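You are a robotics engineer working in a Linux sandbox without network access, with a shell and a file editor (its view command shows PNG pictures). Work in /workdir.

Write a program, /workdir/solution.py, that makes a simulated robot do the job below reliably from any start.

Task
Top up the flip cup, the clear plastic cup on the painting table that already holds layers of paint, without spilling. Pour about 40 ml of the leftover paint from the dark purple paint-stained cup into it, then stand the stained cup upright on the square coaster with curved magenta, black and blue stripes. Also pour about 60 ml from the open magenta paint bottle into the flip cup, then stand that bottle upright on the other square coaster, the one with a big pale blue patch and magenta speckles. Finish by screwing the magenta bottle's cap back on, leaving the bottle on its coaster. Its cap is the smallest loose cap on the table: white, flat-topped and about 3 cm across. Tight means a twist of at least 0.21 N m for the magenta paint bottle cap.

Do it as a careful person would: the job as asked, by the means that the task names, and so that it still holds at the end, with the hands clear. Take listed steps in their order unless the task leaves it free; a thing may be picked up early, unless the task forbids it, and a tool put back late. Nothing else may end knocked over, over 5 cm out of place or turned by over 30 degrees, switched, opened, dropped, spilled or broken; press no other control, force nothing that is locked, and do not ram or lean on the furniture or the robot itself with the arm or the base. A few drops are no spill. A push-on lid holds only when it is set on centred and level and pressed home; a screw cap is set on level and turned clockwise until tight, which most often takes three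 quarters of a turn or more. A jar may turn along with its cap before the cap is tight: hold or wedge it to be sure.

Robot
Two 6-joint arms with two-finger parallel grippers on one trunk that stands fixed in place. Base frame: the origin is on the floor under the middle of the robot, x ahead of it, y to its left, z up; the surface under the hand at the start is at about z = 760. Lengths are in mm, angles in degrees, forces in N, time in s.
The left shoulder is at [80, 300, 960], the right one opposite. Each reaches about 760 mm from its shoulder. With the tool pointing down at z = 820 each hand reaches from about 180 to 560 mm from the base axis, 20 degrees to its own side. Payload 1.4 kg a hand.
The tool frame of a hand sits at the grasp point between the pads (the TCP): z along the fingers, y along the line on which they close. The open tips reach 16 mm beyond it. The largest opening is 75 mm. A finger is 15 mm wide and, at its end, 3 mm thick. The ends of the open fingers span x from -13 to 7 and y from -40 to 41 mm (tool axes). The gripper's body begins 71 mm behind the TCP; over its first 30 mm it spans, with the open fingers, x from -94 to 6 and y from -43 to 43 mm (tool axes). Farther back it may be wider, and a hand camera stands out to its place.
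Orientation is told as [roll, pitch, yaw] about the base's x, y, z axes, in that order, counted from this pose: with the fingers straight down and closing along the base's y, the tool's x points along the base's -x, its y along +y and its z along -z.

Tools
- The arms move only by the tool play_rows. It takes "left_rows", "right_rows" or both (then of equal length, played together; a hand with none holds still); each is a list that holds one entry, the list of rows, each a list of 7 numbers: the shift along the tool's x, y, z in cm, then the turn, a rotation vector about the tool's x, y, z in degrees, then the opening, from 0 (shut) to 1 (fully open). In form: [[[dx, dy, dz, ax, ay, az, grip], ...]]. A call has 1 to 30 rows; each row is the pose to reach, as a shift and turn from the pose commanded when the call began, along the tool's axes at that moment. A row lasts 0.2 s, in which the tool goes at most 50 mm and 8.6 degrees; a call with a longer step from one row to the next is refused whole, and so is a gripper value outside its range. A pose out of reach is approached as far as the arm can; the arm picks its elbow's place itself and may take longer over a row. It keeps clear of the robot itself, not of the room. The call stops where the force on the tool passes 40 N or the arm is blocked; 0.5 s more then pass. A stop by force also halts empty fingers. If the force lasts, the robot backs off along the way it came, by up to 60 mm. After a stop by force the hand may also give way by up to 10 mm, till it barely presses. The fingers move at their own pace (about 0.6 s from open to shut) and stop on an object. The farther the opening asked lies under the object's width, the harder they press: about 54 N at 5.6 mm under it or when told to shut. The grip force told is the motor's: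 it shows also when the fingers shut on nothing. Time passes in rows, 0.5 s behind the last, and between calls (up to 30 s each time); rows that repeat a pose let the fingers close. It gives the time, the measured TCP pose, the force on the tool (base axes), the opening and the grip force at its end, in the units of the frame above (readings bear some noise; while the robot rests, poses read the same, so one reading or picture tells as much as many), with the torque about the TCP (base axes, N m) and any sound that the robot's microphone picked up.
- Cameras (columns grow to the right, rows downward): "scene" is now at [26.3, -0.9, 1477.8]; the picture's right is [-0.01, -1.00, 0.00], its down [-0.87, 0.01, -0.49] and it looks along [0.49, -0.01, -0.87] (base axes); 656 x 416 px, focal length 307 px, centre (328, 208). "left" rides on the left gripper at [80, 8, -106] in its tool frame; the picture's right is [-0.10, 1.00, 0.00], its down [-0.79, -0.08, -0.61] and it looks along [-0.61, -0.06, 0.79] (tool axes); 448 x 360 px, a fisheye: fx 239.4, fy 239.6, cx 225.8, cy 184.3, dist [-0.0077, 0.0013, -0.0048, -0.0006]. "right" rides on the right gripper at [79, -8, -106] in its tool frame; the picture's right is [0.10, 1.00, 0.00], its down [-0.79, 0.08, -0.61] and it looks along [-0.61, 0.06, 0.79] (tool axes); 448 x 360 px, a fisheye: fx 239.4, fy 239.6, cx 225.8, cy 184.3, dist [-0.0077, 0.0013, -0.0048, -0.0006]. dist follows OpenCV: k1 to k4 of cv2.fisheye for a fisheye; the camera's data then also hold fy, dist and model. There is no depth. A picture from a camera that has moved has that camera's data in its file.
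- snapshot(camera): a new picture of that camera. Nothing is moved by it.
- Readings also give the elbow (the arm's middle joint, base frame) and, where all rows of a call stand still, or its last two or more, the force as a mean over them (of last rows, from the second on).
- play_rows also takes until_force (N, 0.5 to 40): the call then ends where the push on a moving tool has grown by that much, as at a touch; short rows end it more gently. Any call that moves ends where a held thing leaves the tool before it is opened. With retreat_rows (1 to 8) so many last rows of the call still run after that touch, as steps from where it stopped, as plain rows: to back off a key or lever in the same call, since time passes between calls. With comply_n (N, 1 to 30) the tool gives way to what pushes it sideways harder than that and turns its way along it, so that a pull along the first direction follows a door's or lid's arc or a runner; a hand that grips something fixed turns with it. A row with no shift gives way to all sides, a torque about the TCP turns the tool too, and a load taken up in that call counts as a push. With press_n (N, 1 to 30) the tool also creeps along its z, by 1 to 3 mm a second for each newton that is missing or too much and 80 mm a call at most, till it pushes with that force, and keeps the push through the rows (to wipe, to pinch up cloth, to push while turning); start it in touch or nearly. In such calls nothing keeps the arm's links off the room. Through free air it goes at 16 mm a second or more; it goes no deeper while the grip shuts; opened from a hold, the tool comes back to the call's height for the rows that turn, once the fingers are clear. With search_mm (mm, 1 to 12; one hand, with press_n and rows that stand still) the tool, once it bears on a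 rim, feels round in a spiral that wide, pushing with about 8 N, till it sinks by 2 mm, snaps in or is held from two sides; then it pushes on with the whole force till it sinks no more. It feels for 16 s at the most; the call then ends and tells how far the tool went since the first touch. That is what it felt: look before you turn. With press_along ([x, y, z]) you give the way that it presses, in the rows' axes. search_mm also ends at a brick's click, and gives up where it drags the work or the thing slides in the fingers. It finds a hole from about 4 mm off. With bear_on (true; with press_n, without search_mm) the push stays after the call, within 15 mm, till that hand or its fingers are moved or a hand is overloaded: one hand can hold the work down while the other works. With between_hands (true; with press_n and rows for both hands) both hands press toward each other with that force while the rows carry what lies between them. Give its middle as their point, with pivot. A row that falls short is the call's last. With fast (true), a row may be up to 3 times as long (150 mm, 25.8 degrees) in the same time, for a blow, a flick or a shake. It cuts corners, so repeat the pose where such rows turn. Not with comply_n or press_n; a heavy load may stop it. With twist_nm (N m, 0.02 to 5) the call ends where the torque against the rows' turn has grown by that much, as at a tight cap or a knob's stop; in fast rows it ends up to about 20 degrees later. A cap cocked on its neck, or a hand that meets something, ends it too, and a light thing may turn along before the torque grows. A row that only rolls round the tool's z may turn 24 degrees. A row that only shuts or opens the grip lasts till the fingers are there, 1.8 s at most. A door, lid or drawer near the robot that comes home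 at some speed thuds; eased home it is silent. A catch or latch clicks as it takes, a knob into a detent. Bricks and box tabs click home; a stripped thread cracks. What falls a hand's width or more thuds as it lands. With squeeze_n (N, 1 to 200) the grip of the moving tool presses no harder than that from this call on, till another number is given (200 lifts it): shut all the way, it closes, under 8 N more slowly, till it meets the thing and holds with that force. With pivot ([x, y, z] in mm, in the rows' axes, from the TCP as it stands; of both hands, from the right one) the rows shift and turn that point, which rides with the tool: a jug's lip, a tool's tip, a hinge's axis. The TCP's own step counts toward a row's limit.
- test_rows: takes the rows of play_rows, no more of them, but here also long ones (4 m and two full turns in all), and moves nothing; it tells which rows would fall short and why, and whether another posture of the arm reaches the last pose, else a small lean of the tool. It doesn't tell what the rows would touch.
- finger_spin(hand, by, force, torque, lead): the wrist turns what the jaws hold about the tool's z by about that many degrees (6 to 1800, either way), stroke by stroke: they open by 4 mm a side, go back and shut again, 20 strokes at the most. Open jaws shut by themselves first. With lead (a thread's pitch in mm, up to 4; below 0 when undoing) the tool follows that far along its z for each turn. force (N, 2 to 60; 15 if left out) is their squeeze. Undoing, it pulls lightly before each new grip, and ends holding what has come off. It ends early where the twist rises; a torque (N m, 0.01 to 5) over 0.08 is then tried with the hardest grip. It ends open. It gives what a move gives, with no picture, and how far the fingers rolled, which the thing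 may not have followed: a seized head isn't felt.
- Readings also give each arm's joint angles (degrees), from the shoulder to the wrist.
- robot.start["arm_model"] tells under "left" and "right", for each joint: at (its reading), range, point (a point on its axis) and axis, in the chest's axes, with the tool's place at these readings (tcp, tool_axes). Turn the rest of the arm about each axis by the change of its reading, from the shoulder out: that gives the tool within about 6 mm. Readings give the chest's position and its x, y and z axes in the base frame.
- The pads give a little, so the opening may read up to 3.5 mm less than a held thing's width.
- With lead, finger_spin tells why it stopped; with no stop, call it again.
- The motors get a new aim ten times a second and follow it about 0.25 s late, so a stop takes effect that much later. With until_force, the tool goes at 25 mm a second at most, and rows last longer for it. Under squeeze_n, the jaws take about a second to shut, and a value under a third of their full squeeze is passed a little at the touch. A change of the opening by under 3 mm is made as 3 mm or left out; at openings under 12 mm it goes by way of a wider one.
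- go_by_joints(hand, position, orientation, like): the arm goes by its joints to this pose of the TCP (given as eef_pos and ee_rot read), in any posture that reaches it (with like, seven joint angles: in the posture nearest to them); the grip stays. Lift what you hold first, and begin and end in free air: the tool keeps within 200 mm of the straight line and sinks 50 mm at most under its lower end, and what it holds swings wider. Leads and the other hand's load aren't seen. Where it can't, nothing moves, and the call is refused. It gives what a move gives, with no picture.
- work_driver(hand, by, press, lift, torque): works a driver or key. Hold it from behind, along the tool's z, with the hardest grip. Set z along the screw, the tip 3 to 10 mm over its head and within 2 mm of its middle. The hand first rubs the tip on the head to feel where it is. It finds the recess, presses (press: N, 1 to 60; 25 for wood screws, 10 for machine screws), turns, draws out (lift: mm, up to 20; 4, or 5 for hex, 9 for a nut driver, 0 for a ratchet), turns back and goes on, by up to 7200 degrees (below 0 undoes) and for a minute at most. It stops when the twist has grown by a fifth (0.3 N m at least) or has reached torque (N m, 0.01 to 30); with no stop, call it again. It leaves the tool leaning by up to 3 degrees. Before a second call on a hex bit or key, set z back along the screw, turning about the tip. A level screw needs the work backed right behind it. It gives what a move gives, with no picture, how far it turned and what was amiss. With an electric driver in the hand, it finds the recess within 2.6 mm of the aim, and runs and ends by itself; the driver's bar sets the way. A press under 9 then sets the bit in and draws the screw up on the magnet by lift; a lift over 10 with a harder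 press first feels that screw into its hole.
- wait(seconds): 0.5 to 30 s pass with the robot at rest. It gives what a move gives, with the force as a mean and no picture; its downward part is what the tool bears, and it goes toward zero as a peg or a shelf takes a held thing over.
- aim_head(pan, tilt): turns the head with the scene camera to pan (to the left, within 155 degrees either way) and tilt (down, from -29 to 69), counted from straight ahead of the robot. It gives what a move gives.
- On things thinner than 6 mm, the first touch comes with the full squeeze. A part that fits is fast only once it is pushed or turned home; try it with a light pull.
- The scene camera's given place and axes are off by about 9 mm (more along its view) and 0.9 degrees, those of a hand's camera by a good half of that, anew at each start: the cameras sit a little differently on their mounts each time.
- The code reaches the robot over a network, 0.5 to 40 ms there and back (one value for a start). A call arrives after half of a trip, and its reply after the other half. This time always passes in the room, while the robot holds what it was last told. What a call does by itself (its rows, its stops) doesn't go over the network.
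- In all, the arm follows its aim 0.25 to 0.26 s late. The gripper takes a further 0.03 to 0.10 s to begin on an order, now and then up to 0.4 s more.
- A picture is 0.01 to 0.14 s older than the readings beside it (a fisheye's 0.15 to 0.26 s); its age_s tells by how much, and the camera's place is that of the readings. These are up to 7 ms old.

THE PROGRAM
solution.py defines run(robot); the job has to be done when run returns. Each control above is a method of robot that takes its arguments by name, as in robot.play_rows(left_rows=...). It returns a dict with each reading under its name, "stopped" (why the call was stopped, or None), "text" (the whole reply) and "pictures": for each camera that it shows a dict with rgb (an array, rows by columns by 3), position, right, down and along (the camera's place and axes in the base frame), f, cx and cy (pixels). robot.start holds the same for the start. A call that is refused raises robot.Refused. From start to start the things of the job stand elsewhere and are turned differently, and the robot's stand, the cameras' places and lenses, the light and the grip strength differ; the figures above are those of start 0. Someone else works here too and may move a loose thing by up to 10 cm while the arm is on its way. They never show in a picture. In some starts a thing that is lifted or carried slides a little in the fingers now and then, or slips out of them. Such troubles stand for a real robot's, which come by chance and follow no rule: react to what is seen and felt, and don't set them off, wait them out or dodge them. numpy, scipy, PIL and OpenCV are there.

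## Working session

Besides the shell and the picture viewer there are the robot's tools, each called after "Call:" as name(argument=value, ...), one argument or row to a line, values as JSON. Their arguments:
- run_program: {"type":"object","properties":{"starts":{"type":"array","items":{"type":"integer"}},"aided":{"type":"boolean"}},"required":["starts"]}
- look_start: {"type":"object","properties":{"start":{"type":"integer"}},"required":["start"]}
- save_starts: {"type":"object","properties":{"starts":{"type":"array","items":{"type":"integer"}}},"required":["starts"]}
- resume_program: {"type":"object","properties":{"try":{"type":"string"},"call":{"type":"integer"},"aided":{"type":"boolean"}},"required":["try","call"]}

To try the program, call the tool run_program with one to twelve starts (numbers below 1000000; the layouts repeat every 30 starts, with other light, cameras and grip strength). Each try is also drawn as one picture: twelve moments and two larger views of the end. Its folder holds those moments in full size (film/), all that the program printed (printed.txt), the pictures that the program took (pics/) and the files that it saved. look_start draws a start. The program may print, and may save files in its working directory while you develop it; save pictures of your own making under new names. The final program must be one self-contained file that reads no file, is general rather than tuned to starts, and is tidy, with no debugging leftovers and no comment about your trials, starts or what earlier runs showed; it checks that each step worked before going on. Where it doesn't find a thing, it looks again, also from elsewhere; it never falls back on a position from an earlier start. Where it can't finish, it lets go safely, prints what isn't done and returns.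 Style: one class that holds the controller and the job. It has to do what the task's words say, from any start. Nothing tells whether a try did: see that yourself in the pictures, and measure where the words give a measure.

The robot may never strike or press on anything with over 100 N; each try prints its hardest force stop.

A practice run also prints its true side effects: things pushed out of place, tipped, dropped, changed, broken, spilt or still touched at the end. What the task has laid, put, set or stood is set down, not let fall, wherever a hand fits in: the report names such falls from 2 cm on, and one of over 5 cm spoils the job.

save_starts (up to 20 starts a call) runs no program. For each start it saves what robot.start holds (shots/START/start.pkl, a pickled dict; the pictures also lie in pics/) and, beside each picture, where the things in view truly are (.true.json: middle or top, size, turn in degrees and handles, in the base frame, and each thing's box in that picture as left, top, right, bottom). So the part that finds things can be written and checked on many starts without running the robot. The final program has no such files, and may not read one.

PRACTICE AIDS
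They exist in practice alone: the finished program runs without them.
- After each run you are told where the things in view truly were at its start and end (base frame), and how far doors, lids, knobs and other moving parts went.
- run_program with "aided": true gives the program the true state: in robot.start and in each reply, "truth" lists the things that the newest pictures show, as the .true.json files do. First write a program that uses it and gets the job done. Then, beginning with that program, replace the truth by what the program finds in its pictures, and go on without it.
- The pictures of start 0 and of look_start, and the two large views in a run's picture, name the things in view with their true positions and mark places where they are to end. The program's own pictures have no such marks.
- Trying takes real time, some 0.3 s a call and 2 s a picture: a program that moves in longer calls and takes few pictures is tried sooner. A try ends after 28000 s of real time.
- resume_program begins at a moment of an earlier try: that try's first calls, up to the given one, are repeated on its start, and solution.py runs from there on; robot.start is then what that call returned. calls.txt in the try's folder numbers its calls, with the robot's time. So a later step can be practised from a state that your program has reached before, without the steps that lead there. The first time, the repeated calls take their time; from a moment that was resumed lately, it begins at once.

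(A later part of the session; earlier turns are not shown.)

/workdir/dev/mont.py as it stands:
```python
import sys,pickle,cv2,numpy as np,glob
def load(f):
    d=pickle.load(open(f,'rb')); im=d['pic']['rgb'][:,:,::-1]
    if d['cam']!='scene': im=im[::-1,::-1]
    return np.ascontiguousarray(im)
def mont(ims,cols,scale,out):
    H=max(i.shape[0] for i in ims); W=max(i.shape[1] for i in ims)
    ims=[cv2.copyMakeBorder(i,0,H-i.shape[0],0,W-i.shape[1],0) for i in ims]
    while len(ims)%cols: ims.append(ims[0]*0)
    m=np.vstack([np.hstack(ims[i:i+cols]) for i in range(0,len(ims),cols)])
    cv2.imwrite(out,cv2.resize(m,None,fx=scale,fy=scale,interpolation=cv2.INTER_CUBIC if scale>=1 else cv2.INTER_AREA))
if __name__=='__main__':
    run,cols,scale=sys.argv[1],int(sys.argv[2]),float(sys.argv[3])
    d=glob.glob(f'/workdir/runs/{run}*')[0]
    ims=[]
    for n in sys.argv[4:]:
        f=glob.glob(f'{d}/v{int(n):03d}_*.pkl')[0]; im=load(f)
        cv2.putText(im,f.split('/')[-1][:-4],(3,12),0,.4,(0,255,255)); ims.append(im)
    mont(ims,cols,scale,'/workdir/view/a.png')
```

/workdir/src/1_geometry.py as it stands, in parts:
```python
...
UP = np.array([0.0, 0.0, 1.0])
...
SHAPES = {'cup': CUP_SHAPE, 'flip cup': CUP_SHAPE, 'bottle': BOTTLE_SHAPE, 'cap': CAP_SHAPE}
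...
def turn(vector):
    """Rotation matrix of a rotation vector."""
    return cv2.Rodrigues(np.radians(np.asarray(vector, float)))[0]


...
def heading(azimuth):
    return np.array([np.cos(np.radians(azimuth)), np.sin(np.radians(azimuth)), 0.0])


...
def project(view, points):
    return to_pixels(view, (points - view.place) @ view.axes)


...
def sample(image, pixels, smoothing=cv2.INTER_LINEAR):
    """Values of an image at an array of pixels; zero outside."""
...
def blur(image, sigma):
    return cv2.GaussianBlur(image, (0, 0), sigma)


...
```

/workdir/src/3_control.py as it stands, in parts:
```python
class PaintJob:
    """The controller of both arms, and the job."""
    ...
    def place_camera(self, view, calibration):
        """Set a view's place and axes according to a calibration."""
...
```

Call:
run_program(
  starts=[0,1,2,6,7,8,9,13,14,15,16,18],
  aided=true,
)

```text
start 0: the program ran to its end; ended at 46 s after 31 calls; force stops 0; side effects: none; picture: runs/015_start0/film.png
truly, at the start (base frame, mm): paint stained cup middle [477.0, 259.0, 822.0], turned 174.0 degrees; flip cup middle [590.0, -34.0, 822.0], turned -175.0 degrees; magenta and black coaster middle [327.0, 208.0, 763.0], turned 76.0 degrees; magenta paint bottle middle [579.0, -152.0, 845.0], turned 139.0 degrees; pale blue and magenta coaster middle [441.0, -2.0, 763.0], turned -65.0 degrees; magenta paint bottle cap middle [420.0, -110.0, 768.0], turned -90.0 degrees; toothpick middle [677.0, 255.0, 761.0], turned -66.0 degrees; purple coated stir stick middle [700.0, -350.0, 761.0], turned -4.0 degrees; clean stir stick middle [696.0, -380.0, 761.0], turned -1.0 degrees; clean stir stick middle [692.0, -410.0, 761.0], turned 2.0 degrees; plastic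 riser middle [718.0, 476.0, 791.0], turned -90.0 degrees; orange stained stir stick middle [668.0, 56.0, 761.0], turned -85.0 degrees; plastic riser middle [739.0, 44.0, 791.0], turned -90.0 degrees
truly, at the end (base frame, mm): paint stained cup middle [477.0, 259.0, 822.0], turned 174.0 degrees; flip cup middle [590.0, -34.0, 822.0], turned -175.0 degrees; magenta and black coaster middle [327.0, 208.0, 763.0], turned 76.0 degrees; magenta paint bottle middle [579.0, -152.0, 845.0], turned 139.0 degrees; pale blue and magenta coaster middle [441.0, -2.0, 763.0], turned -65.0 degrees; magenta paint bottle cap middle [420.0, -110.0, 768.0], turned -90.0 degrees; toothpick middle [677.0, 255.0, 761.0], turned -66.0 degrees; clean stir stick middle [696.0, -380.0, 761.0], turned -1.0 degrees; clean stir stick middle [692.0, -410.0, 761.0], turned 2.0 degrees; purple coated stir stick middle [700.0, -350.0, 761.0], turned -4.0 degrees
132 163 99 97 171 179 122 84

start 1: the program ran to its end; ended at 46 s after 31 calls; force stops 0; side effects: none; picture: runs/015_start1/film.png
truly, at the start (base frame, mm): paint stained cup middle [497.0, 160.0, 822.0], turned 176.0 degrees; flip cup middle [594.0, -3.0, 822.0], turned -175.0 degrees; magenta and black coaster middle [322.0, 189.0, 763.0], turned 86.0 degrees; magenta paint bottle middle [533.0, -242.0, 845.0], turned -151.0 degrees; pale blue and magenta coaster middle [420.0, -17.0, 763.0], turned -48.0 degrees; magenta paint bottle cap middle [420.0, -160.0, 768.0], turned -90.0 degrees; toothpick middle [677.0, 205.0, 761.0], turned -66.0 degrees; purple coated stir stick middle [700.0, -400.0, 761.0], turned -4.0 degrees; clean stir stick middle [696.0, -430.0, 761.0], turned -1.0 degrees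; clean stir stick middle [692.0, -460.0, 761.0], turned 2.0 degrees; plastic riser middle [718.0, 426.0, 791.0], turned -90.0 degrees; orange stained stir stick middle [668.0, 6.0, 761.0], turned -85.0 degrees
truly, at the end (base frame, mm): paint stained cup middle [497.0, 160.0, 822.0], turned 176.0 degrees; flip cup middle [594.0, -3.0, 822.0], turned -175.0 degrees; magenta and black coaster middle [322.0, 189.0, 763.0], turned 86.0 degrees; magenta paint bottle middle [533.0, -242.0, 845.0], turned -151.0 degrees; pale blue and magenta coaster middle [420.0, -17.0, 763.0], turned -48.0 degrees; magenta paint bottle cap middle [420.0, -160.0, 768.0], turned -90.0 degrees; toothpick middle [677.0, 205.0, 761.0], turned -66.0 degrees; purple coated stir stick middle [700.0, -400.0, 761.0], turned -4.0 degrees; clean stir stick middle [696.0, -430.0, 761.0], turned -1.0 degrees; plastic riser middle [718.0, 426.0, 791.0], turned -90.0 degrees; clean stir stick middle [692.0, -460.0, 761.0], turned 2.0 degrees
149 167 95 69 141 169 116 84

start 2: the program ran to its end; ended at 46 s after 31 calls; force stops 0; side effects: none; picture: runs/015_start2/film.png
truly, at the start (base frame, mm): paint stained cup middle [469.0, 148.0, 822.0], turned 106.0 degrees; flip cup middle [529.0, -70.0, 822.0], turned 17.0 degrees; magenta and black coaster middle [315.0, 115.0, 763.0], turned 86.0 degrees; magenta paint bottle middle [440.0, -270.0, 845.0], turned 177.0 degrees; pale blue and magenta coaster middle [369.0, -34.0, 763.0], turned -51.0 degrees; magenta paint bottle cap middle [370.0, -210.0, 768.0], turned -90.0 degrees; plastic riser middle [668.0, 376.0, 791.0], turned -90.0 degrees; purple coated stir stick middle [650.0, -450.0, 761.0], turned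 -4.0 degrees; clean stir stick middle [646.0, -480.0, 761.0], turned -1.0 degrees; clean stir stick middle [642.0, -510.0, 761.0], turned 2.0 degrees; orange stained stir stick middle [618.0, -44.0, 761.0], turned -85.0 degrees
truly, at the end (base frame, mm): paint stained cup middle [469.0, 148.0, 822.0], turned 106.0 degrees; flip cup middle [529.0, -70.0, 822.0], turned 17.0 degrees; magenta and black coaster middle [315.0, 115.0, 763.0], turned 86.0 degrees; magenta paint bottle middle [440.0, -270.0, 845.0], turned 177.0 degrees; pale blue and magenta coaster middle [369.0, -34.0, 763.0], turned -51.0 degrees; magenta paint bottle cap middle [370.0, -210.0, 768.0], turned -90.0 degrees; plastic riser middle [668.0, 376.0, 791.0], turned -90.0 degrees; purple coated stir stick middle [650.0, -450.0, 761.0], turned -4.0 degrees; clean stir stick middle [646.0, -480.0, 761.0], turned -1.0 degrees; clean stir stick middle [642.0, -510.0, 761.0], turned 2.0 degrees; toothpick middle [627.0, 155.0, 761.0], turned -66.0 degrees
141 152 85 65 132 142 100 77

start 6: the program ran to its end; ended at 47 s after 31 calls; force stops 0; side effects: none; picture: runs/015_start6/film.png
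truly, at the start (base frame, mm): paint stained cup middle [528.0, 149.0, 822.0], turned 43.0 degrees; flip cup middle [585.0, -68.0, 822.0], turned 120.0 degrees; magenta and black coaster middle [390.0, 151.0, 763.0], turned 107.0 degrees; magenta paint bottle middle [634.0, -193.0, 845.0], turned -77.0 degrees; pale blue and magenta coaster middle [442.0, -26.0, 763.0], turned -170.0 degrees; magenta paint bottle cap middle [420.0, -210.0, 768.0], turned -90.0 degrees; plastic riser middle [718.0, 376.0, 791.0], turned -90.0 degrees; purple coated stir stick middle [700.0, -450.0, 761.0], turned -4.0 degrees; clean stir stick middle [696.0, -480.0, 761.0], turned -1.0 degrees; clean stir stick middle [692.0, -510.0, 761.0], turned 2.0 degrees; orange stained stir stick middle [668.0, -44.0, 761.0], turned -85.0 degrees; plastic riser middle [739.0, -56.0, 791.0], turned -90.0 degrees
truly, at the end (base frame, mm): paint stained cup middle [528.0, 149.0, 822.0], turned 43.0 degrees; flip cup middle [585.0, -68.0, 822.0], turned 120.0 degrees; magenta and black coaster middle [390.0, 151.0, 763.0], turned 107.0 degrees; magenta paint bottle middle [634.0, -193.0, 845.0], turned -77.0 degrees; pale blue and magenta coaster middle [442.0, -26.0, 763.0], turned -170.0 degrees; magenta paint bottle cap middle [420.0, -210.0, 768.0], turned -90.0 degrees; plastic riser middle [718.0, 376.0, 791.0], turned -90.0 degrees
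151 160 72 46 153 191 104 66

start 7: the program ran to its end; ended at 46 s after 31 calls; force stops 0; side effects: none; picture: runs/015_start7/film.png
truly, at the start (base frame, mm): paint stained cup middle [505.0, 165.0, 822.0], turned -118.0 degrees; flip cup middle [587.0, -106.0, 822.0], turned 144.0 degrees; magenta and black coaster middle [324.0, 38.0, 763.0], turned -86.0 degrees; magenta paint bottle middle [519.0, -247.0, 845.0], turned -128.0 degrees; pale blue and magenta coaster middle [458.0, -78.0, 763.0], turned -165.0 degrees; magenta paint bottle cap middle [420.0, -210.0, 768.0], turned -90.0 degrees; toothpick middle [677.0, 155.0, 761.0], turned -66.0 degrees; plastic riser middle [718.0, 376.0, 791.0], turned -90.0 degrees; purple coated stir stick middle [700.0, -450.0, 761.0], turned -4.0 degrees; clean stir stick middle [696.0, -480.0, 761.0], turned -1.0 degrees; clean stir stick middle [692.0, -510.0, 761.0], turned 2.0 degrees; orange stained stir stick middle [668.0, -44.0, 761.0], turned -85.0 degrees; plastic riser middle [739.0, -56.0, 791.0], turned -90.0 degrees
truly, at the end (base frame, mm): paint stained cup middle [505.0, 165.0, 822.0], turned -118.0 degrees; flip cup middle [587.0, -106.0, 822.0], turned 144.0 degrees; magenta and black coaster middle [324.0, 38.0, 763.0], turned -86.0 degrees; magenta paint bottle middle [519.0, -247.0, 845.0], turned -128.0 degrees; pale blue and magenta coaster middle [458.0, -78.0, 763.0], turned -165.0 degrees; magenta paint bottle cap middle [420.0, -210.0, 768.0], turned -90.0 degrees; plastic riser middle [718.0, 376.0, 791.0], turned -90.0 degrees
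149 157 89 58 144 166 118 58

start 8: the program ran to its end; ended at 45 s after 31 calls; force stops 0; side effects: none; picture: runs/015_start8/film.png
truly, at the start (base frame, mm): paint stained cup middle [530.0, 185.0, 822.0], turned -176.0 degrees; flip cup middle [561.0, -50.0, 822.0], turned 60.0 degrees; magenta and black coaster middle [385.0, 105.0, 763.0], turned 21.0 degrees; magenta paint bottle middle [647.0, -307.0, 845.0], turned -89.0 degrees; pale blue and magenta coaster middle [424.0, -112.0, 763.0], turned -99.0 degrees; magenta paint bottle cap middle [420.0, -210.0, 768.0], turned -90.0 degrees; plastic riser middle [718.0, 376.0, 791.0], turned -90.0 degrees; purple coated stir stick middle [700.0, -450.0, 761.0], turned -4.0 degrees; clean stir stick middle [696.0, -480.0, 761.0], turned -1.0 degrees; clean stir stick middle [692.0, -510.0, 761.0], turned 2.0 degrees; orange stained stir stick middle [668.0, -44.0, 761.0], turned -85.0 degrees; plastic riser middle [739.0, -56.0, 791.0], turned -90.0 degrees
truly, at the end (base frame, mm): paint stained cup middle [530.0, 185.0, 822.0], turned -176.0 degrees; flip cup middle [561.0, -50.0, 822.0], turned 60.0 degrees; magenta and black coaster middle [385.0, 105.0, 763.0], turned 21.0 degrees; magenta paint bottle middle [647.0, -307.0, 845.0], turned -89.0 degrees; pale blue and magenta coaster middle [424.0, -112.0, 763.0], turned -99.0 degrees; magenta paint bottle cap middle [420.0, -210.0, 768.0], turned -90.0 degrees; plastic riser middle [718.0, 376.0, 791.0], turned -90.0 degrees
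130 162 74 46 135 176 110 76

start 9: the program ran to its end; ended at 46 s after 31 calls; force stops 0; side effects: none; picture: runs/015_start9/film.png
truly, at the start (base frame, mm): paint stained cup middle [552.0, 165.0, 822.0], turned -98.0 degrees; flip cup middle [612.0, -30.0, 822.0], turned -129.0 degrees; magenta and black coaster middle [397.0, 152.0, 763.0], turned 68.0 degrees; magenta paint bottle middle [717.0, -156.0, 845.0], turned 13.0 degrees; pale blue and magenta coaster middle [473.0, -62.0, 763.0], turned 72.0 degrees; magenta paint bottle cap middle [470.0, -160.0, 768.0], turned -90.0 degrees; purple coated stir stick middle [750.0, -400.0, 761.0], turned -4.0 degrees; clean stir stick middle [746.0, -430.0, 761.0], turned -1.0 degrees; clean stir stick middle [742.0, -460.0, 761.0], turned 2.0 degrees; plastic riser middle [768.0, 426.0, 791.0], turned -90.0 degrees
truly, at the end (base frame, mm): paint stained cup middle [552.0, 165.0, 822.0], turned -98.0 degrees; flip cup middle [612.0, -30.0, 822.0], turned -129.0 degrees; magenta and black coaster middle [397.0, 152.0, 763.0], turned 68.0 degrees; magenta paint bottle middle [717.0, -156.0, 845.0], turned 13.0 degrees; pale blue and magenta coaster middle [473.0, -62.0, 763.0], turned 72.0 degrees; magenta paint bottle cap middle [470.0, -160.0, 768.0], turned -90.0 degrees
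129 178 85 46 133 175 128 65

start 13: the program ran to its end; ended at 47 s after 31 calls; force stops 0; side effects: none; picture: runs/015_start13/film.png
truly, at the start (base frame, mm): paint stained cup middle [418.0, 214.0, 822.0], turned 97.0 degrees; flip cup middle [486.0, -107.0, 822.0], turned -177.0 degrees; magenta and black coaster middle [299.0, 134.0, 763.0], turned 86.0 degrees; magenta paint bottle middle [583.0, -254.0, 845.0], turned 109.0 degrees; pale blue and magenta coaster middle [380.0, -30.0, 763.0], turned -90.0 degrees; magenta paint bottle cap middle [370.0, -160.0, 768.0], turned -90.0 degrees; purple coated stir stick middle [650.0, -400.0, 761.0], turned -4.0 degrees; clean stir stick middle [646.0, -430.0, 761.0], turned -1.0 degrees; clean stir stick middle [642.0, -460.0, 761.0], turned 2.0 degrees; plastic riser middle [668.0, 426.0, 791.0], turned -90.0 degrees; orange stained stir stick middle [618.0, 6.0, 761.0], turned -85.0 degrees; plastic riser middle [689.0, -6.0, 791.0], turned -90.0 degrees
truly, at the end (base frame, mm): paint stained cup middle [418.0, 214.0, 822.0], turned 97.0 degrees; flip cup middle [486.0, -107.0, 822.0], turned -177.0 degrees; magenta and black coaster middle [299.0, 134.0, 763.0], turned 86.0 degrees; magenta paint bottle middle [583.0, -254.0, 845.0], turned 109.0 degrees; pale blue and magenta coaster middle [380.0, -30.0, 763.0], turned -90.0 degrees; magenta paint bottle cap middle [370.0, -160.0, 768.0], turned -90.0 degrees; purple coated stir stick middle [650.0, -400.0, 761.0], turned -4.0 degrees; clean stir stick middle [646.0, -430.0, 761.0], turned -1.0 degrees; plastic riser middle [668.0, 426.0, 791.0], turned -90.0 degrees; toothpick middle [627.0, 205.0, 761.0], turned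 -66.0 degrees; clean stir stick middle [642.0, -460.0, 761.0], turned 2.0 degrees
136 141 110 84 130 176 119 101

start 14: the program ran to its end; ended at 46 s after 31 calls; force stops 0; side effects: none; picture: runs/015_start14/film.png
truly, at the start (base frame, mm): paint stained cup middle [492.0, 154.0, 822.0], turned -105.0 degrees; flip cup middle [522.0, -23.0, 822.0], turned 110.0 degrees; magenta and black coaster middle [338.0, 24.0, 763.0], turned 5.0 degrees; magenta paint bottle middle [568.0, -212.0, 845.0], turned -37.0 degrees; pale blue and magenta coaster middle [392.0, -115.0, 763.0], turned 86.0 degrees; magenta paint bottle cap middle [420.0, -210.0, 768.0], turned -90.0 degrees; plastic riser middle [718.0, 376.0, 791.0], turned -90.0 degrees; purple coated stir stick middle [700.0, -450.0, 761.0], turned -4.0 degrees; clean stir stick middle [696.0, -480.0, 761.0], turned -1.0 degrees; clean stir stick middle [692.0, -510.0, 761.0], turned 2.0 degrees; orange stained stir stick middle [668.0, -44.0, 761.0], turned -85.0 degrees; plastic riser middle [739.0, -56.0, 791.0], turned -90.0 degrees
truly, at the end (base frame, mm): paint stained cup middle [492.0, 154.0, 822.0], turned -105.0 degrees; flip cup middle [522.0, -23.0, 822.0], turned 110.0 degrees; magenta and black coaster middle [338.0, 24.0, 763.0], turned 5.0 degrees; magenta paint bottle middle [568.0, -212.0, 845.0], turned -37.0 degrees; pale blue and magenta coaster middle [392.0, -115.0, 763.0], turned 86.0 degrees; magenta paint bottle cap middle [420.0, -210.0, 768.0], turned -90.0 degrees; plastic riser middle [718.0, 376.0, 791.0], turned -90.0 degrees
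151 160 90 48 149 192 111 67

start 15: the program ran to its end; ended at 47 s after 31 calls; force stops 0; side effects: none; picture: runs/015_start15/film.png
truly, at the start (base frame, mm): paint stained cup middle [480.0, 335.0, 822.0], turned -104.0 degrees; flip cup middle [482.0, 65.0, 822.0], turned -53.0 degrees; magenta and black coaster middle [317.0, 309.0, 763.0], turned 79.0 degrees; magenta paint bottle middle [445.0, -157.0, 845.0], turned -122.0 degrees; pale blue and magenta coaster middle [338.0, 41.0, 763.0], turned 162.0 degrees; magenta paint bottle cap middle [370.0, -110.0, 768.0], turned -90.0 degrees; purple coated stir stick middle [650.0, -350.0, 761.0], turned -4.0 degrees; clean stir stick middle [646.0, -380.0, 761.0], turned -1.0 degrees; clean stir stick middle [642.0, -410.0, 761.0], turned 2.0 degrees; plastic riser middle [668.0, 476.0, 791.0], turned -90.0 degrees; toothpick middle [627.0, 255.0, 761.0], turned -66.0 degrees; orange stained stir stick middle [618.0, 56.0, 761.0], turned -85.0 degrees
truly, at the end (base frame, mm): paint stained cup middle [480.0, 335.0, 822.0], turned -104.0 degrees; flip cup middle [482.0, 65.0, 822.0], turned -53.0 degrees; magenta and black coaster middle [317.0, 309.0, 763.0], turned 79.0 degrees; magenta paint bottle middle [445.0, -157.0, 845.0], turned -122.0 degrees; pale blue and magenta coaster middle [338.0, 41.0, 763.0], turned 162.0 degrees; magenta paint bottle cap middle [370.0, -110.0, 768.0], turned -90.0 degrees; clean stir stick middle [646.0, -380.0, 761.0], turned -1.0 degrees; clean stir stick middle [642.0, -410.0, 761.0], turned 2.0 degrees; purple coated stir stick middle [650.0, -350.0, 761.0], turned -4.0 degrees; toothpick middle [627.0, 255.0, 761.0], turned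 -66.0 degrees; plastic riser middle [668.0, 476.0, 791.0], turned -90.0 degrees
124 151 100 79 147 168 136 82

start 16: the program ran to its end; ended at 46 s after 31 calls; force stops 0; side effects: none; picture: runs/015_start16/film.png
truly, at the start (base frame, mm): paint stained cup middle [459.0, 246.0, 822.0], turned 150.0 degrees; flip cup middle [546.0, 118.0, 822.0], turned 84.0 degrees; magenta and black coaster middle [315.0, 233.0, 763.0], turned 115.0 degrees; magenta paint bottle middle [525.0, -139.0, 845.0], turned -63.0 degrees; pale blue and magenta coaster middle [352.0, 37.0, 763.0], turned -144.0 degrees; magenta paint bottle cap middle [370.0, -110.0, 768.0], turned -90.0 degrees; purple coated stir stick middle [650.0, -350.0, 761.0], turned -4.0 degrees; clean stir stick middle [646.0, -380.0, 761.0], turned -1.0 degrees; clean stir stick middle [642.0, -410.0, 761.0], turned 2.0 degrees; plastic riser middle [668.0, 476.0, 791.0], turned -90.0 degrees; orange stained stir stick middle [618.0, 56.0, 761.0], turned -85.0 degrees; plastic riser middle [689.0, 44.0, 791.0], turned -90.0 degrees
truly, at the end (base frame, mm): paint stained cup middle [459.0, 246.0, 822.0], turned 150.0 degrees; flip cup middle [546.0, 118.0, 822.0], turned 84.0 degrees; magenta and black coaster middle [315.0, 233.0, 763.0], turned 115.0 degrees; magenta paint bottle middle [525.0, -139.0, 845.0], turned -63.0 degrees; pale blue and magenta coaster middle [352.0, 37.0, 763.0], turned -144.0 degrees; magenta paint bottle cap middle [370.0, -110.0, 768.0], turned -90.0 degrees; toothpick middle [627.0, 255.0, 761.0], turned -66.0 degrees; clean stir stick middle [646.0, -380.0, 761.0], turned -1.0 degrees; clean stir stick middle [642.0, -410.0, 761.0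], turned 2.0 degrees; purple coated stir stick middle [650.0, -350.0, 761.0], turned -4.0 degrees; plastic riser middle [668.0, 476.0, 791.0], turned -90.0 degrees
126 140 69 64 139 193 119 89

start 18: the program ran to its end; ended at 47 s after 31 calls; force stops 0; side effects: none; picture: runs/015_start18/film.png
truly, at the start (base frame, mm): paint stained cup middle [455.0, 152.0, 822.0], turned 2.0 degrees; flip cup middle [456.0, 33.0, 822.0], turned 80.0 degrees; magenta and black coaster middle [294.0, 151.0, 763.0], turned 22.0 degrees; magenta paint bottle middle [547.0, -213.0, 845.0], turned 7.0 degrees; pale blue and magenta coaster middle [330.0, -108.0, 763.0], turned -179.0 degrees; magenta paint bottle cap middle [370.0, -210.0, 768.0], turned -90.0 degrees; plastic riser middle [668.0, 376.0, 791.0], turned -90.0 degrees; toothpick middle [627.0, 155.0, 761.0], turned -66.0 degrees; purple coated stir stick middle [650.0, -450.0, 761.0], turned -4.0 degrees; clean stir stick middle [646.0, -480.0, 761.0], turned -1.0 degrees; clean stir stick middle [642.0, -510.0, 761.0], turned 2.0 degrees; orange stained stir stick middle [618.0, -44.0, 761.0], turned -85.0 degrees; plastic riser middle [689.0, -56.0, 791.0], turned -90.0 degrees; purple paint bottle middle [833.0, -204.0, 872.0], turned -90.0 degrees
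truly, at the end (base frame, mm): paint stained cup middle [455.0, 152.0, 822.0], turned 2.0 degrees; flip cup middle [456.0, 33.0, 822.0], turned 80.0 degrees; magenta and black coaster middle [294.0, 151.0, 763.0], turned 22.0 degrees; magenta paint bottle middle [547.0, -213.0, 845.0], turned 7.0 degrees; pale blue and magenta coaster middle [330.0, -108.0, 763.0], turned -179.0 degrees; magenta paint bottle cap middle [370.0, -210.0, 768.0], turned -90.0 degrees; plastic riser middle [668.0, 376.0, 791.0], turned -90.0 degrees; purple coated stir stick middle [650.0, -450.0, 761.0], turned -4.0 degrees; clean stir stick middle [646.0, -480.0, 761.0], turned -1.0 degrees; toothpick middle [627.0, 155.0, 761.0], turned -66.0 degrees; clean stir stick middle [642.0, -510.0, 761.0], turned 2.0 degrees
140 145 89 63 146 177 102 79
```

```bash
cd /workdir/dev; cat > sv.py <<'E'
import sys,pickle,glob,importlib.util,numpy as np,cv2,time
from mont import mont
np.set_printoptions(precision=1,suppress=True,linewidth=170)
src=''.join(open(f).read() for f in sorted(glob.glob('/workdir/src/[0-9]_*.py')))
exec(compile(src,'all','exec'))
NAMES={'cup':'paint stained cup','flip cup':'flip cup','striped coaster':'magenta and black coaster','bottle':'magenta paint bottle','pale coaster':'pale blue and magenta coaster','cap':'magenta paint bottle cap'}
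def surveys(pat='015*'):
    for f in sorted(glob.glob(f'/workdir/runs/{pat}/survey.pkl'),key=lambda f:int(f.split('start')[1].split('/')[0])):
        d=pickle.load(open(f,'rb')); j=PaintJob.__new__(PaintJob); j.calibration=d['cal']; j.covariance=d['cov']; j.arms=d['arms']; j.scene=d['scene']; j.things={}
        V=[d['scene']]+d['views']
        for v in V: j.place_camera(v,j.calibration)
        yield int(f.split('start')[1].split('/')[0]),j,V,{k:d['T'][n] for k,n in NAMES.items()}
def crop(v,P,mm,px=120):
    c=project(v,P); s=np.linalg.norm(P-v.place)/v.focal[0]; a=(np.arange(px)-px/2+.5)*mm/px/s
    g=np.dstack(np.meshgrid(a,a))*(1 if v.lens is None else -1)+c
    return np.ascontiguousarray(sample(v.rgb,g,cv2.INTER_CUBIC)[:,:,::-1])
E
cat > t17.py <<'E'
from sv import *
ims=[]
for k,i,mm in(('striped coaster',0,170),('striped coaster',1,170),('striped coaster',2,170),('pale coaster',0,170),('pale coaster',2,170),('pale coaster',6,170),('cap',0,90),('cap',5,90),('cap',6,90)):
    for st,j,V,T in surveys(): ims.append(crop(V[i],np.array(T[k]['centre']),mm,124))
mont(ims,12,1,'/workdir/view/a.png')
E
python3 t17.py
```

```text
(no output)
```

View /workdir/view/a.png

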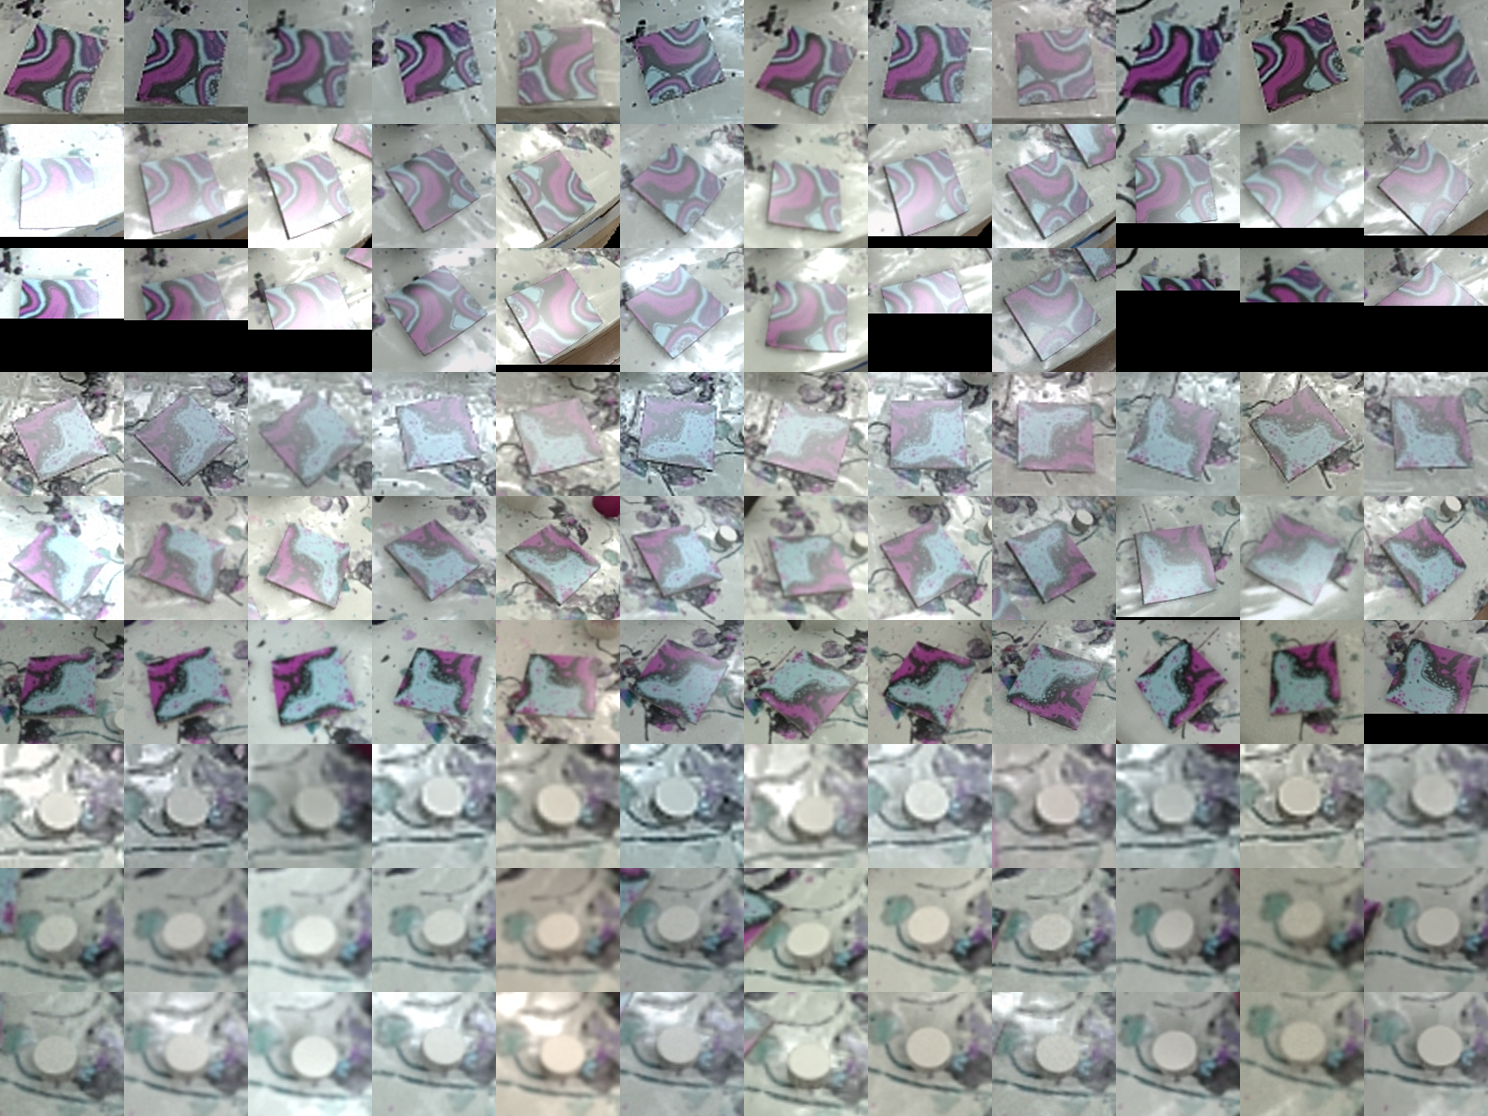

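```bash
cd /workdir/dev; cat > t18.py <<'E'
from sv import *
ims=[]
for k,idx in(('striped coaster',(0,6,7,8)),('pale coaster',(5,6,7))):
    acc=[]
    for st,j,V,T in surveys():
        for i in idx:
            v=V[i]; a=np.arange(-59.5,60); g=np.dstack([*np.meshgrid(a,a,indexing='ij'),np.zeros((120,120))])
            P=g@turn([0,0,T[k]['yaw']]).T+[*T[k]['centre'][:2],767]; px=project(v,P)
            if sample(v.open,px).min()<.9: continue
            acc.append(sample(v.rgb,px,cv2.INTER_CUBIC).astype(np.float32))
    acc.sort(key=lambda a:-(a[20:100,20:100,0]-a[20:100,20:100,1]).std()); acc=acc[:14]
    ref=acc[0]
    for it in range(2):
        out=[]
        for a in acc:
            f=lambda a:a[...,0]-a[...,1]
            c=cv2.matchTemplate(f(a),f(ref)[18:102,18:102],cv2.TM_CCOEFF_NORMED); y,x=np.unravel_index(c.argmax(),c.shape); out.append((a,x-18,y-18))
        mx,my=np.mean([o[1] for o in out]),np.mean([o[2] for o in out])
        ref=np.mean([cv2.warpAffine(a,np.float32([[1,0,mx-x],[0,1,my-y]]),(120,120),borderMode=cv2.BORDER_REPLICATE) for a,x,y in out],0)
    t=cv2.resize(ref[10:110,10:110],(10,10),interpolation=cv2.INTER_AREA)
    pal={'M':(120,35,110),'k':(45,45,48),'b':(125,155,160),'v':(65,40,95),'+':(100,100,125)}
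    sc=np.median(ref[:6])/150
    print(k,len(acc),sc)
    rows=[''.join(min(pal,key=lambda p:np.sum((np.array(pal[p])*sc-c)**2)+3*(((pal[p][0]-pal[p][1])*sc-c[0]+c[1])**2)) for c in r) for r in t]; print(rows)
    ims+=[cv2.resize(ref.astype(np.uint8)[:,:,::-1],(300,300)),cv2.resize(np.array([[pal[c] for c in r] for r in rows],np.uint8)[:,:,::-1],(250,250),interpolation=cv2.INTER_NEAREST)]
mont(ims,4,1,'/workdir/view/a.png')
E
python3 t18.py
```

```text
striped coaster 14 0.9266294
['++vv+v+k+b', '+vvv+v+++v', 'vv+bbkvv+b', '+b+kkkk+bb', 'bkMMMMvkb+', 'kvMMMMMkkv', 'kkk+vMMvkv', '+b+++vMvkv', 'bvvvv+MMvv', '+vbbv+vMMv']
pale coaster 14 1.0022393
['++vMMMvv++', '+b+kMMvMMv', '+bb+kvkMMk', '+bb+kvvvMv', '+bb+kkkkMM', 'k+bbb+++v+', 'v+bbbbbb++', 'vbbbbbbbv+', '+bbbbbbbk+', '+++bbbbb++']
```

View /workdir/view/a.png

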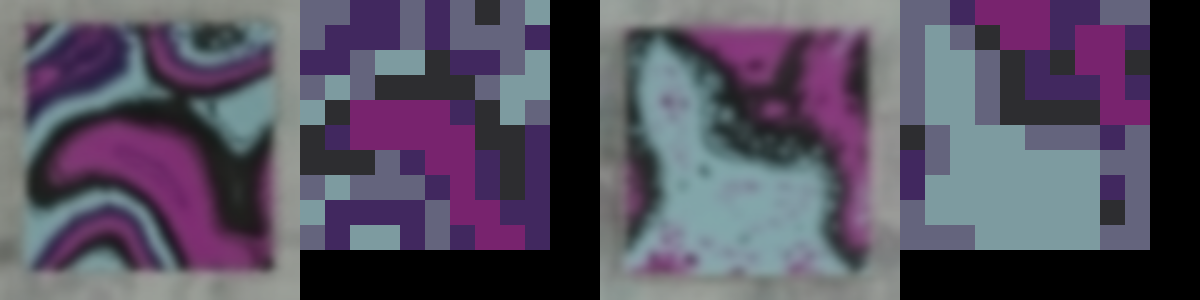

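```bash
cd /workdir/dev; cat >> t18.py <<'E'
E
python3 - <<'E'
s=open('t18.py').read()
s=s.replace("    ims+=[","    r=cv2.resize((ref[...,0]-ref[...,1])[12:108,12:108],(10,10),interpolation=cv2.INTER_AREA)-(ref[...,0]-ref[...,1])[:5].mean(); print([''.join(str(int(np.clip(round(c/13+2),0,9))) for c in w) for w in r])\n    ims+=[")
open('t18.py','w').write(s)
E
python3 t18.py | sed -n '3p;6p'
cd ../src; cat > 2_vision.py <<'E'

def edge_field(view, sigma):
    """Strength and doubled direction of the colour edges in a view."""
    if sigma not in view.edges:
        image = np.log(view.rgb.astype(np.float32) + 25)
        grey = image.mean(-1, keepdims=True)
        image = blur(grey + 1.5 * blur(image - grey, 0.6), 0.6 * sigma)
        dx, dy = (cv2.Sobel(image, cv2.CV_32F, a, 1 - a, scale=0.125) for a in (1, 0))
        field = np.dstack([(dx * dx - dy * dy).sum(-1), 2 * (dx * dy).sum(-1)])
        energy = np.linalg.norm(field, axis=-1, keepdims=True)
        floor = 1.5 * np.median(energy)
        if sigma < 1:
            field = field / (energy + floor) ** 0.75 / (8 * floor) ** 0.25
        else:
            field = field / (energy + floor)
        view.edges[sigma] = blur(field, 0.8 * sigma)
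    return view.edges[sigma]


def outline(shape, eyes):
    """Points, directions and weights of a round thing's outline as seen from several places."""
    height = shape[-1, 0]
    reach = np.hypot(eyes[:, :1], eyes[:, 1:2])
    levels = (np.arange(12) + 0.5) / 12 * height if height > 30 else np.array([5.0, 11.0])
    radii = np.interp(levels, *shape.T)
    slopes = (np.interp(levels + 2, *shape.T) - np.interp(levels - 2, *shape.T)) / 4
    cosines = (radii + slopes * (eyes[:, 2:] - levels)) / reach
    sides = np.arccos(np.clip(cosines, -1, 1))
    rim = np.linspace(-np.pi, np.pi, 24 if shape[-1, 1] > 15 else 8, endpoint=False)
    foot = np.linspace(-1.1, 1.1, 7)
    rings = np.r_[rim, foot]
    angles = np.c_[sides, -sides, np.tile(rings, (len(eyes), 1))]
    angles += np.arctan2(eyes[:, 1:2], eyes[:, :1])
    outward = np.dstack([np.cos(angles), np.sin(angles), np.zeros_like(angles)])
    radii = np.r_[radii, radii, np.full(len(rim), shape[-1, 1]), np.full(len(foot), shape[0, 1])]
    levels = np.r_[levels, levels, np.full(len(rim), height), np.zeros(len(foot))]
    points = outward * radii[:, None] + levels[:, None] * UP
    directions = outward[..., [1, 0, 2]] * [-1, 1, 0]
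    count = 2 * len(slopes)
    directions[:, :count] = outward[:, :count] * np.r_[slopes, slopes][:, None] + UP
    seen = np.abs(cosines) < 0.93
    weights = np.c_[seen, seen, (eyes[:, 2:] > height) | (np.abs(rim) < 1.3),
                    np.repeat(seen[:, :1], len(foot), 1)]
    return points, directions, weights


def paint_map(view, name):
    """How much each pixel has the colour of the bottle or of the stained cup."""
    red, green, blue = np.moveaxis(blur(view.rgb.astype(np.float32), 0.8), -1, 0)
    total = red + green + blue + 30
    if name == 'bottle':
        tint = np.minimum(np.minimum(red - green, 2 * (red - blue)), 3 * (blue - green)) / total
        return np.clip(tint * 12 - 0.6, 0, 1)
    dark = np.clip((0.55 - green / np.percentile(green, 70)) * 5, 0, 1)
    return dark * np.clip((blue - red) / total * 10 + 0.6, 0, 1)


def likeness(name, view, feet, axes, mask, sigma):
    """Match and visible share of a round thing at each of many poses in one view."""
    shape = SHAPES[name]
    eyes = np.einsum('ni,nij->nj', view.place - feet, axes)

    def pixels_of(local):
        return project(view, feet[:, None] + local @ axes.transpose(0, 2, 1))

    points, directions, weights = outline(shape, eyes)
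    pixels = pixels_of(points)
    x, y = np.moveaxis(pixels_of(points + directions) - pixels, -1, 0)
    normals = np.dstack([y * y - x * x, -2 * x * y]) / (x * x + y * y + 1e-9)[..., None]
    visible = weights * sample(mask, pixels)
    match = ((sample(edge_field(view, sigma), pixels) * normals).sum(-1) * visible).sum(1)
    match /= visible.sum(1) + 4
    share = visible.sum(1) / weights.sum(1)
    if name == 'cap':
        ring = np.array([heading(azimuth) for azimuth in range(0, 360, 36)])
        local = np.vstack([ring * 11, ring[::2] * 5, ring * 25]) + shape[-1, 0] * UP
        colours = np.log(sample(blur(view.rgb.astype(np.float32), 0.7), pixels_of(local[None])) + 10)
        top, cloth = colours[:, :15], np.median(colours[:, 15:], 1)
        brighter = top.mean(1) - cloth
        even = np.clip(1.6 - 14 * top.mean(2).std(1), 0, 1)
        white = np.clip(1 + 5 * brighter.mean(1), 0, 1) * np.clip(1.5 - 20 * brighter.std(1), 0, 1)
        match *= 0.3 + 0.7 * even * white
    elif name != 'flip cup':
        across = eyes[:, None, [1, 0, 2]] * [-1, 1, 0] / np.hypot(eyes[:, :1], eyes[:, 1:2])[..., None]
        levels = np.linspace(0.1, 0.9, 6)[:, None] * shape[-1, 0]
        radii = np.interp(levels, *shape.T)
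        painted = paint_map(view, name)
        inside, outside = (
            pixels_of(np.concatenate([across * offset + levels * UP for offset in offsets], 1))
            for offsets in ((-0.7 * radii, 0 * radii, 0.7 * radii), (-radii - 14, radii + 14)))
        inside, outside = ((sample(painted * mask, at).sum(1)) / (sample(mask, at).sum(1) + 1)
                           for at in (inside, outside))
        match = 0.6 * match + 0.4 * (inside - 0.6 * outside)
    return match, share


def joint_likeness(name, views, masks, feet, axes, sigma):
    """The match over all views, each counted by how much of the thing it shows."""
    total, weight = 0, 0
    for view, mask in zip(views, masks):
        match, share = likeness(name, view, feet, axes, mask, sigma)
        share = np.clip(2 * share - 0.4, 0, 1)
        total, weight = total + match * share, weight + share
    return total / np.maximum(weight, 0.7)


def upright(count):
    return np.broadcast_to(np.eye(3), (count, 3, 3))


def grid_around(centre, reach, step):
    x, y = (np.arange(-r, r + step / 2, step) for r in np.broadcast_to(reach, 2))
    return centre + np.dstack([*np.meshgrid(x, y, indexing='ij'), np.zeros((len(x), len(y)))])


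def search_round(name, views, masks, centre, reach):
    """Best foot point of an upright round thing near a centre, and its match."""
    feet = grid_around(centre, reach, 3 if name == 'cap' else 5).reshape(-1, 3)
    match = np.concatenate([joint_likeness(name, views, masks, part, upright(len(part)), 1.6)
                            for part in np.array_split(feet, len(feet) // 3000 + 1)])
    results = []
    for _ in range(3):
        foot = feet[match.argmax()]
        match[np.linalg.norm(feet - foot, axis=1) < 20] = -1
        for step, sigma in ((1.5, 1.0), (0.7, 0.7), (0.25, 0.7)):
            near = grid_around(foot, 3 * step, step).reshape(-1, 3)
            foot = near[joint_likeness(name, views, masks, near, upright(len(near)), sigma).argmax()]
        results.append((foot, joint_likeness(name, views, masks, foot[None], upright(1), 1.0)[0]))
    return max(results, key=lambda result: result[1])


def search_coaster(name, views, masks, centre, reach):
    """Best middle of a coaster near a centre by its pattern of magenta, and its match."""
    step, half = 3, 24
    spots = grid_around(centre, np.add(reach, step * half), step)
    total, weight = 0, 1e-3
    for view, mask in zip(views, masks):
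        redness = blur(view.rgb[..., 0].astype(np.float32) - view.rgb[..., 1], 1)
        pixels = project(view, spots + COASTER_SHAPE[-1, 0] * UP)
        values, visible = sample(redness, pixels), sample(mask, pixels)
        if visible.max() > 0.5:
            total = total + (values - np.median(values[visible > 0.5])) * visible
            weight = weight + visible
    if np.isscalar(total):
        return centre, 0.0
    top_view = blur((total / weight).astype(np.float32), 0.8)
    pattern = np.pad(np.array([list(row) for row in PATTERNS[name]], np.float32) - 2, 1)
    cells = grid_around(np.zeros(3), step * half, step)
    match = np.max([
        cv2.matchTemplate(top_view, sample(pattern, (cells @ turn([0, 0, yaw]))[..., 1::-1] / 9.8 + 5.5),
                          cv2.TM_CCOEFF_NORMED) for yaw in range(0, 360, 6)], 0)
    match *= cv2.blur((weight > 0.5).astype(np.float32), (33, 33))[half:-half, half:-half] > 0.5
    row, column = np.unravel_index(match.argmax(), match.shape)
    return spots[row + half, column + half], float(match.max())

E

```

```text
['2353241111', '4443154344', '5320023320', '1123332000', '1478775201', '2678888423', '2323588524', '1123258624', '0455427854', '2411425775']
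['1137886564', '0013674674', '0101344784', '1100245686', '1000122367', '2000001136', '4000100025', '3000000025', '1210000025', '2431101212']
```

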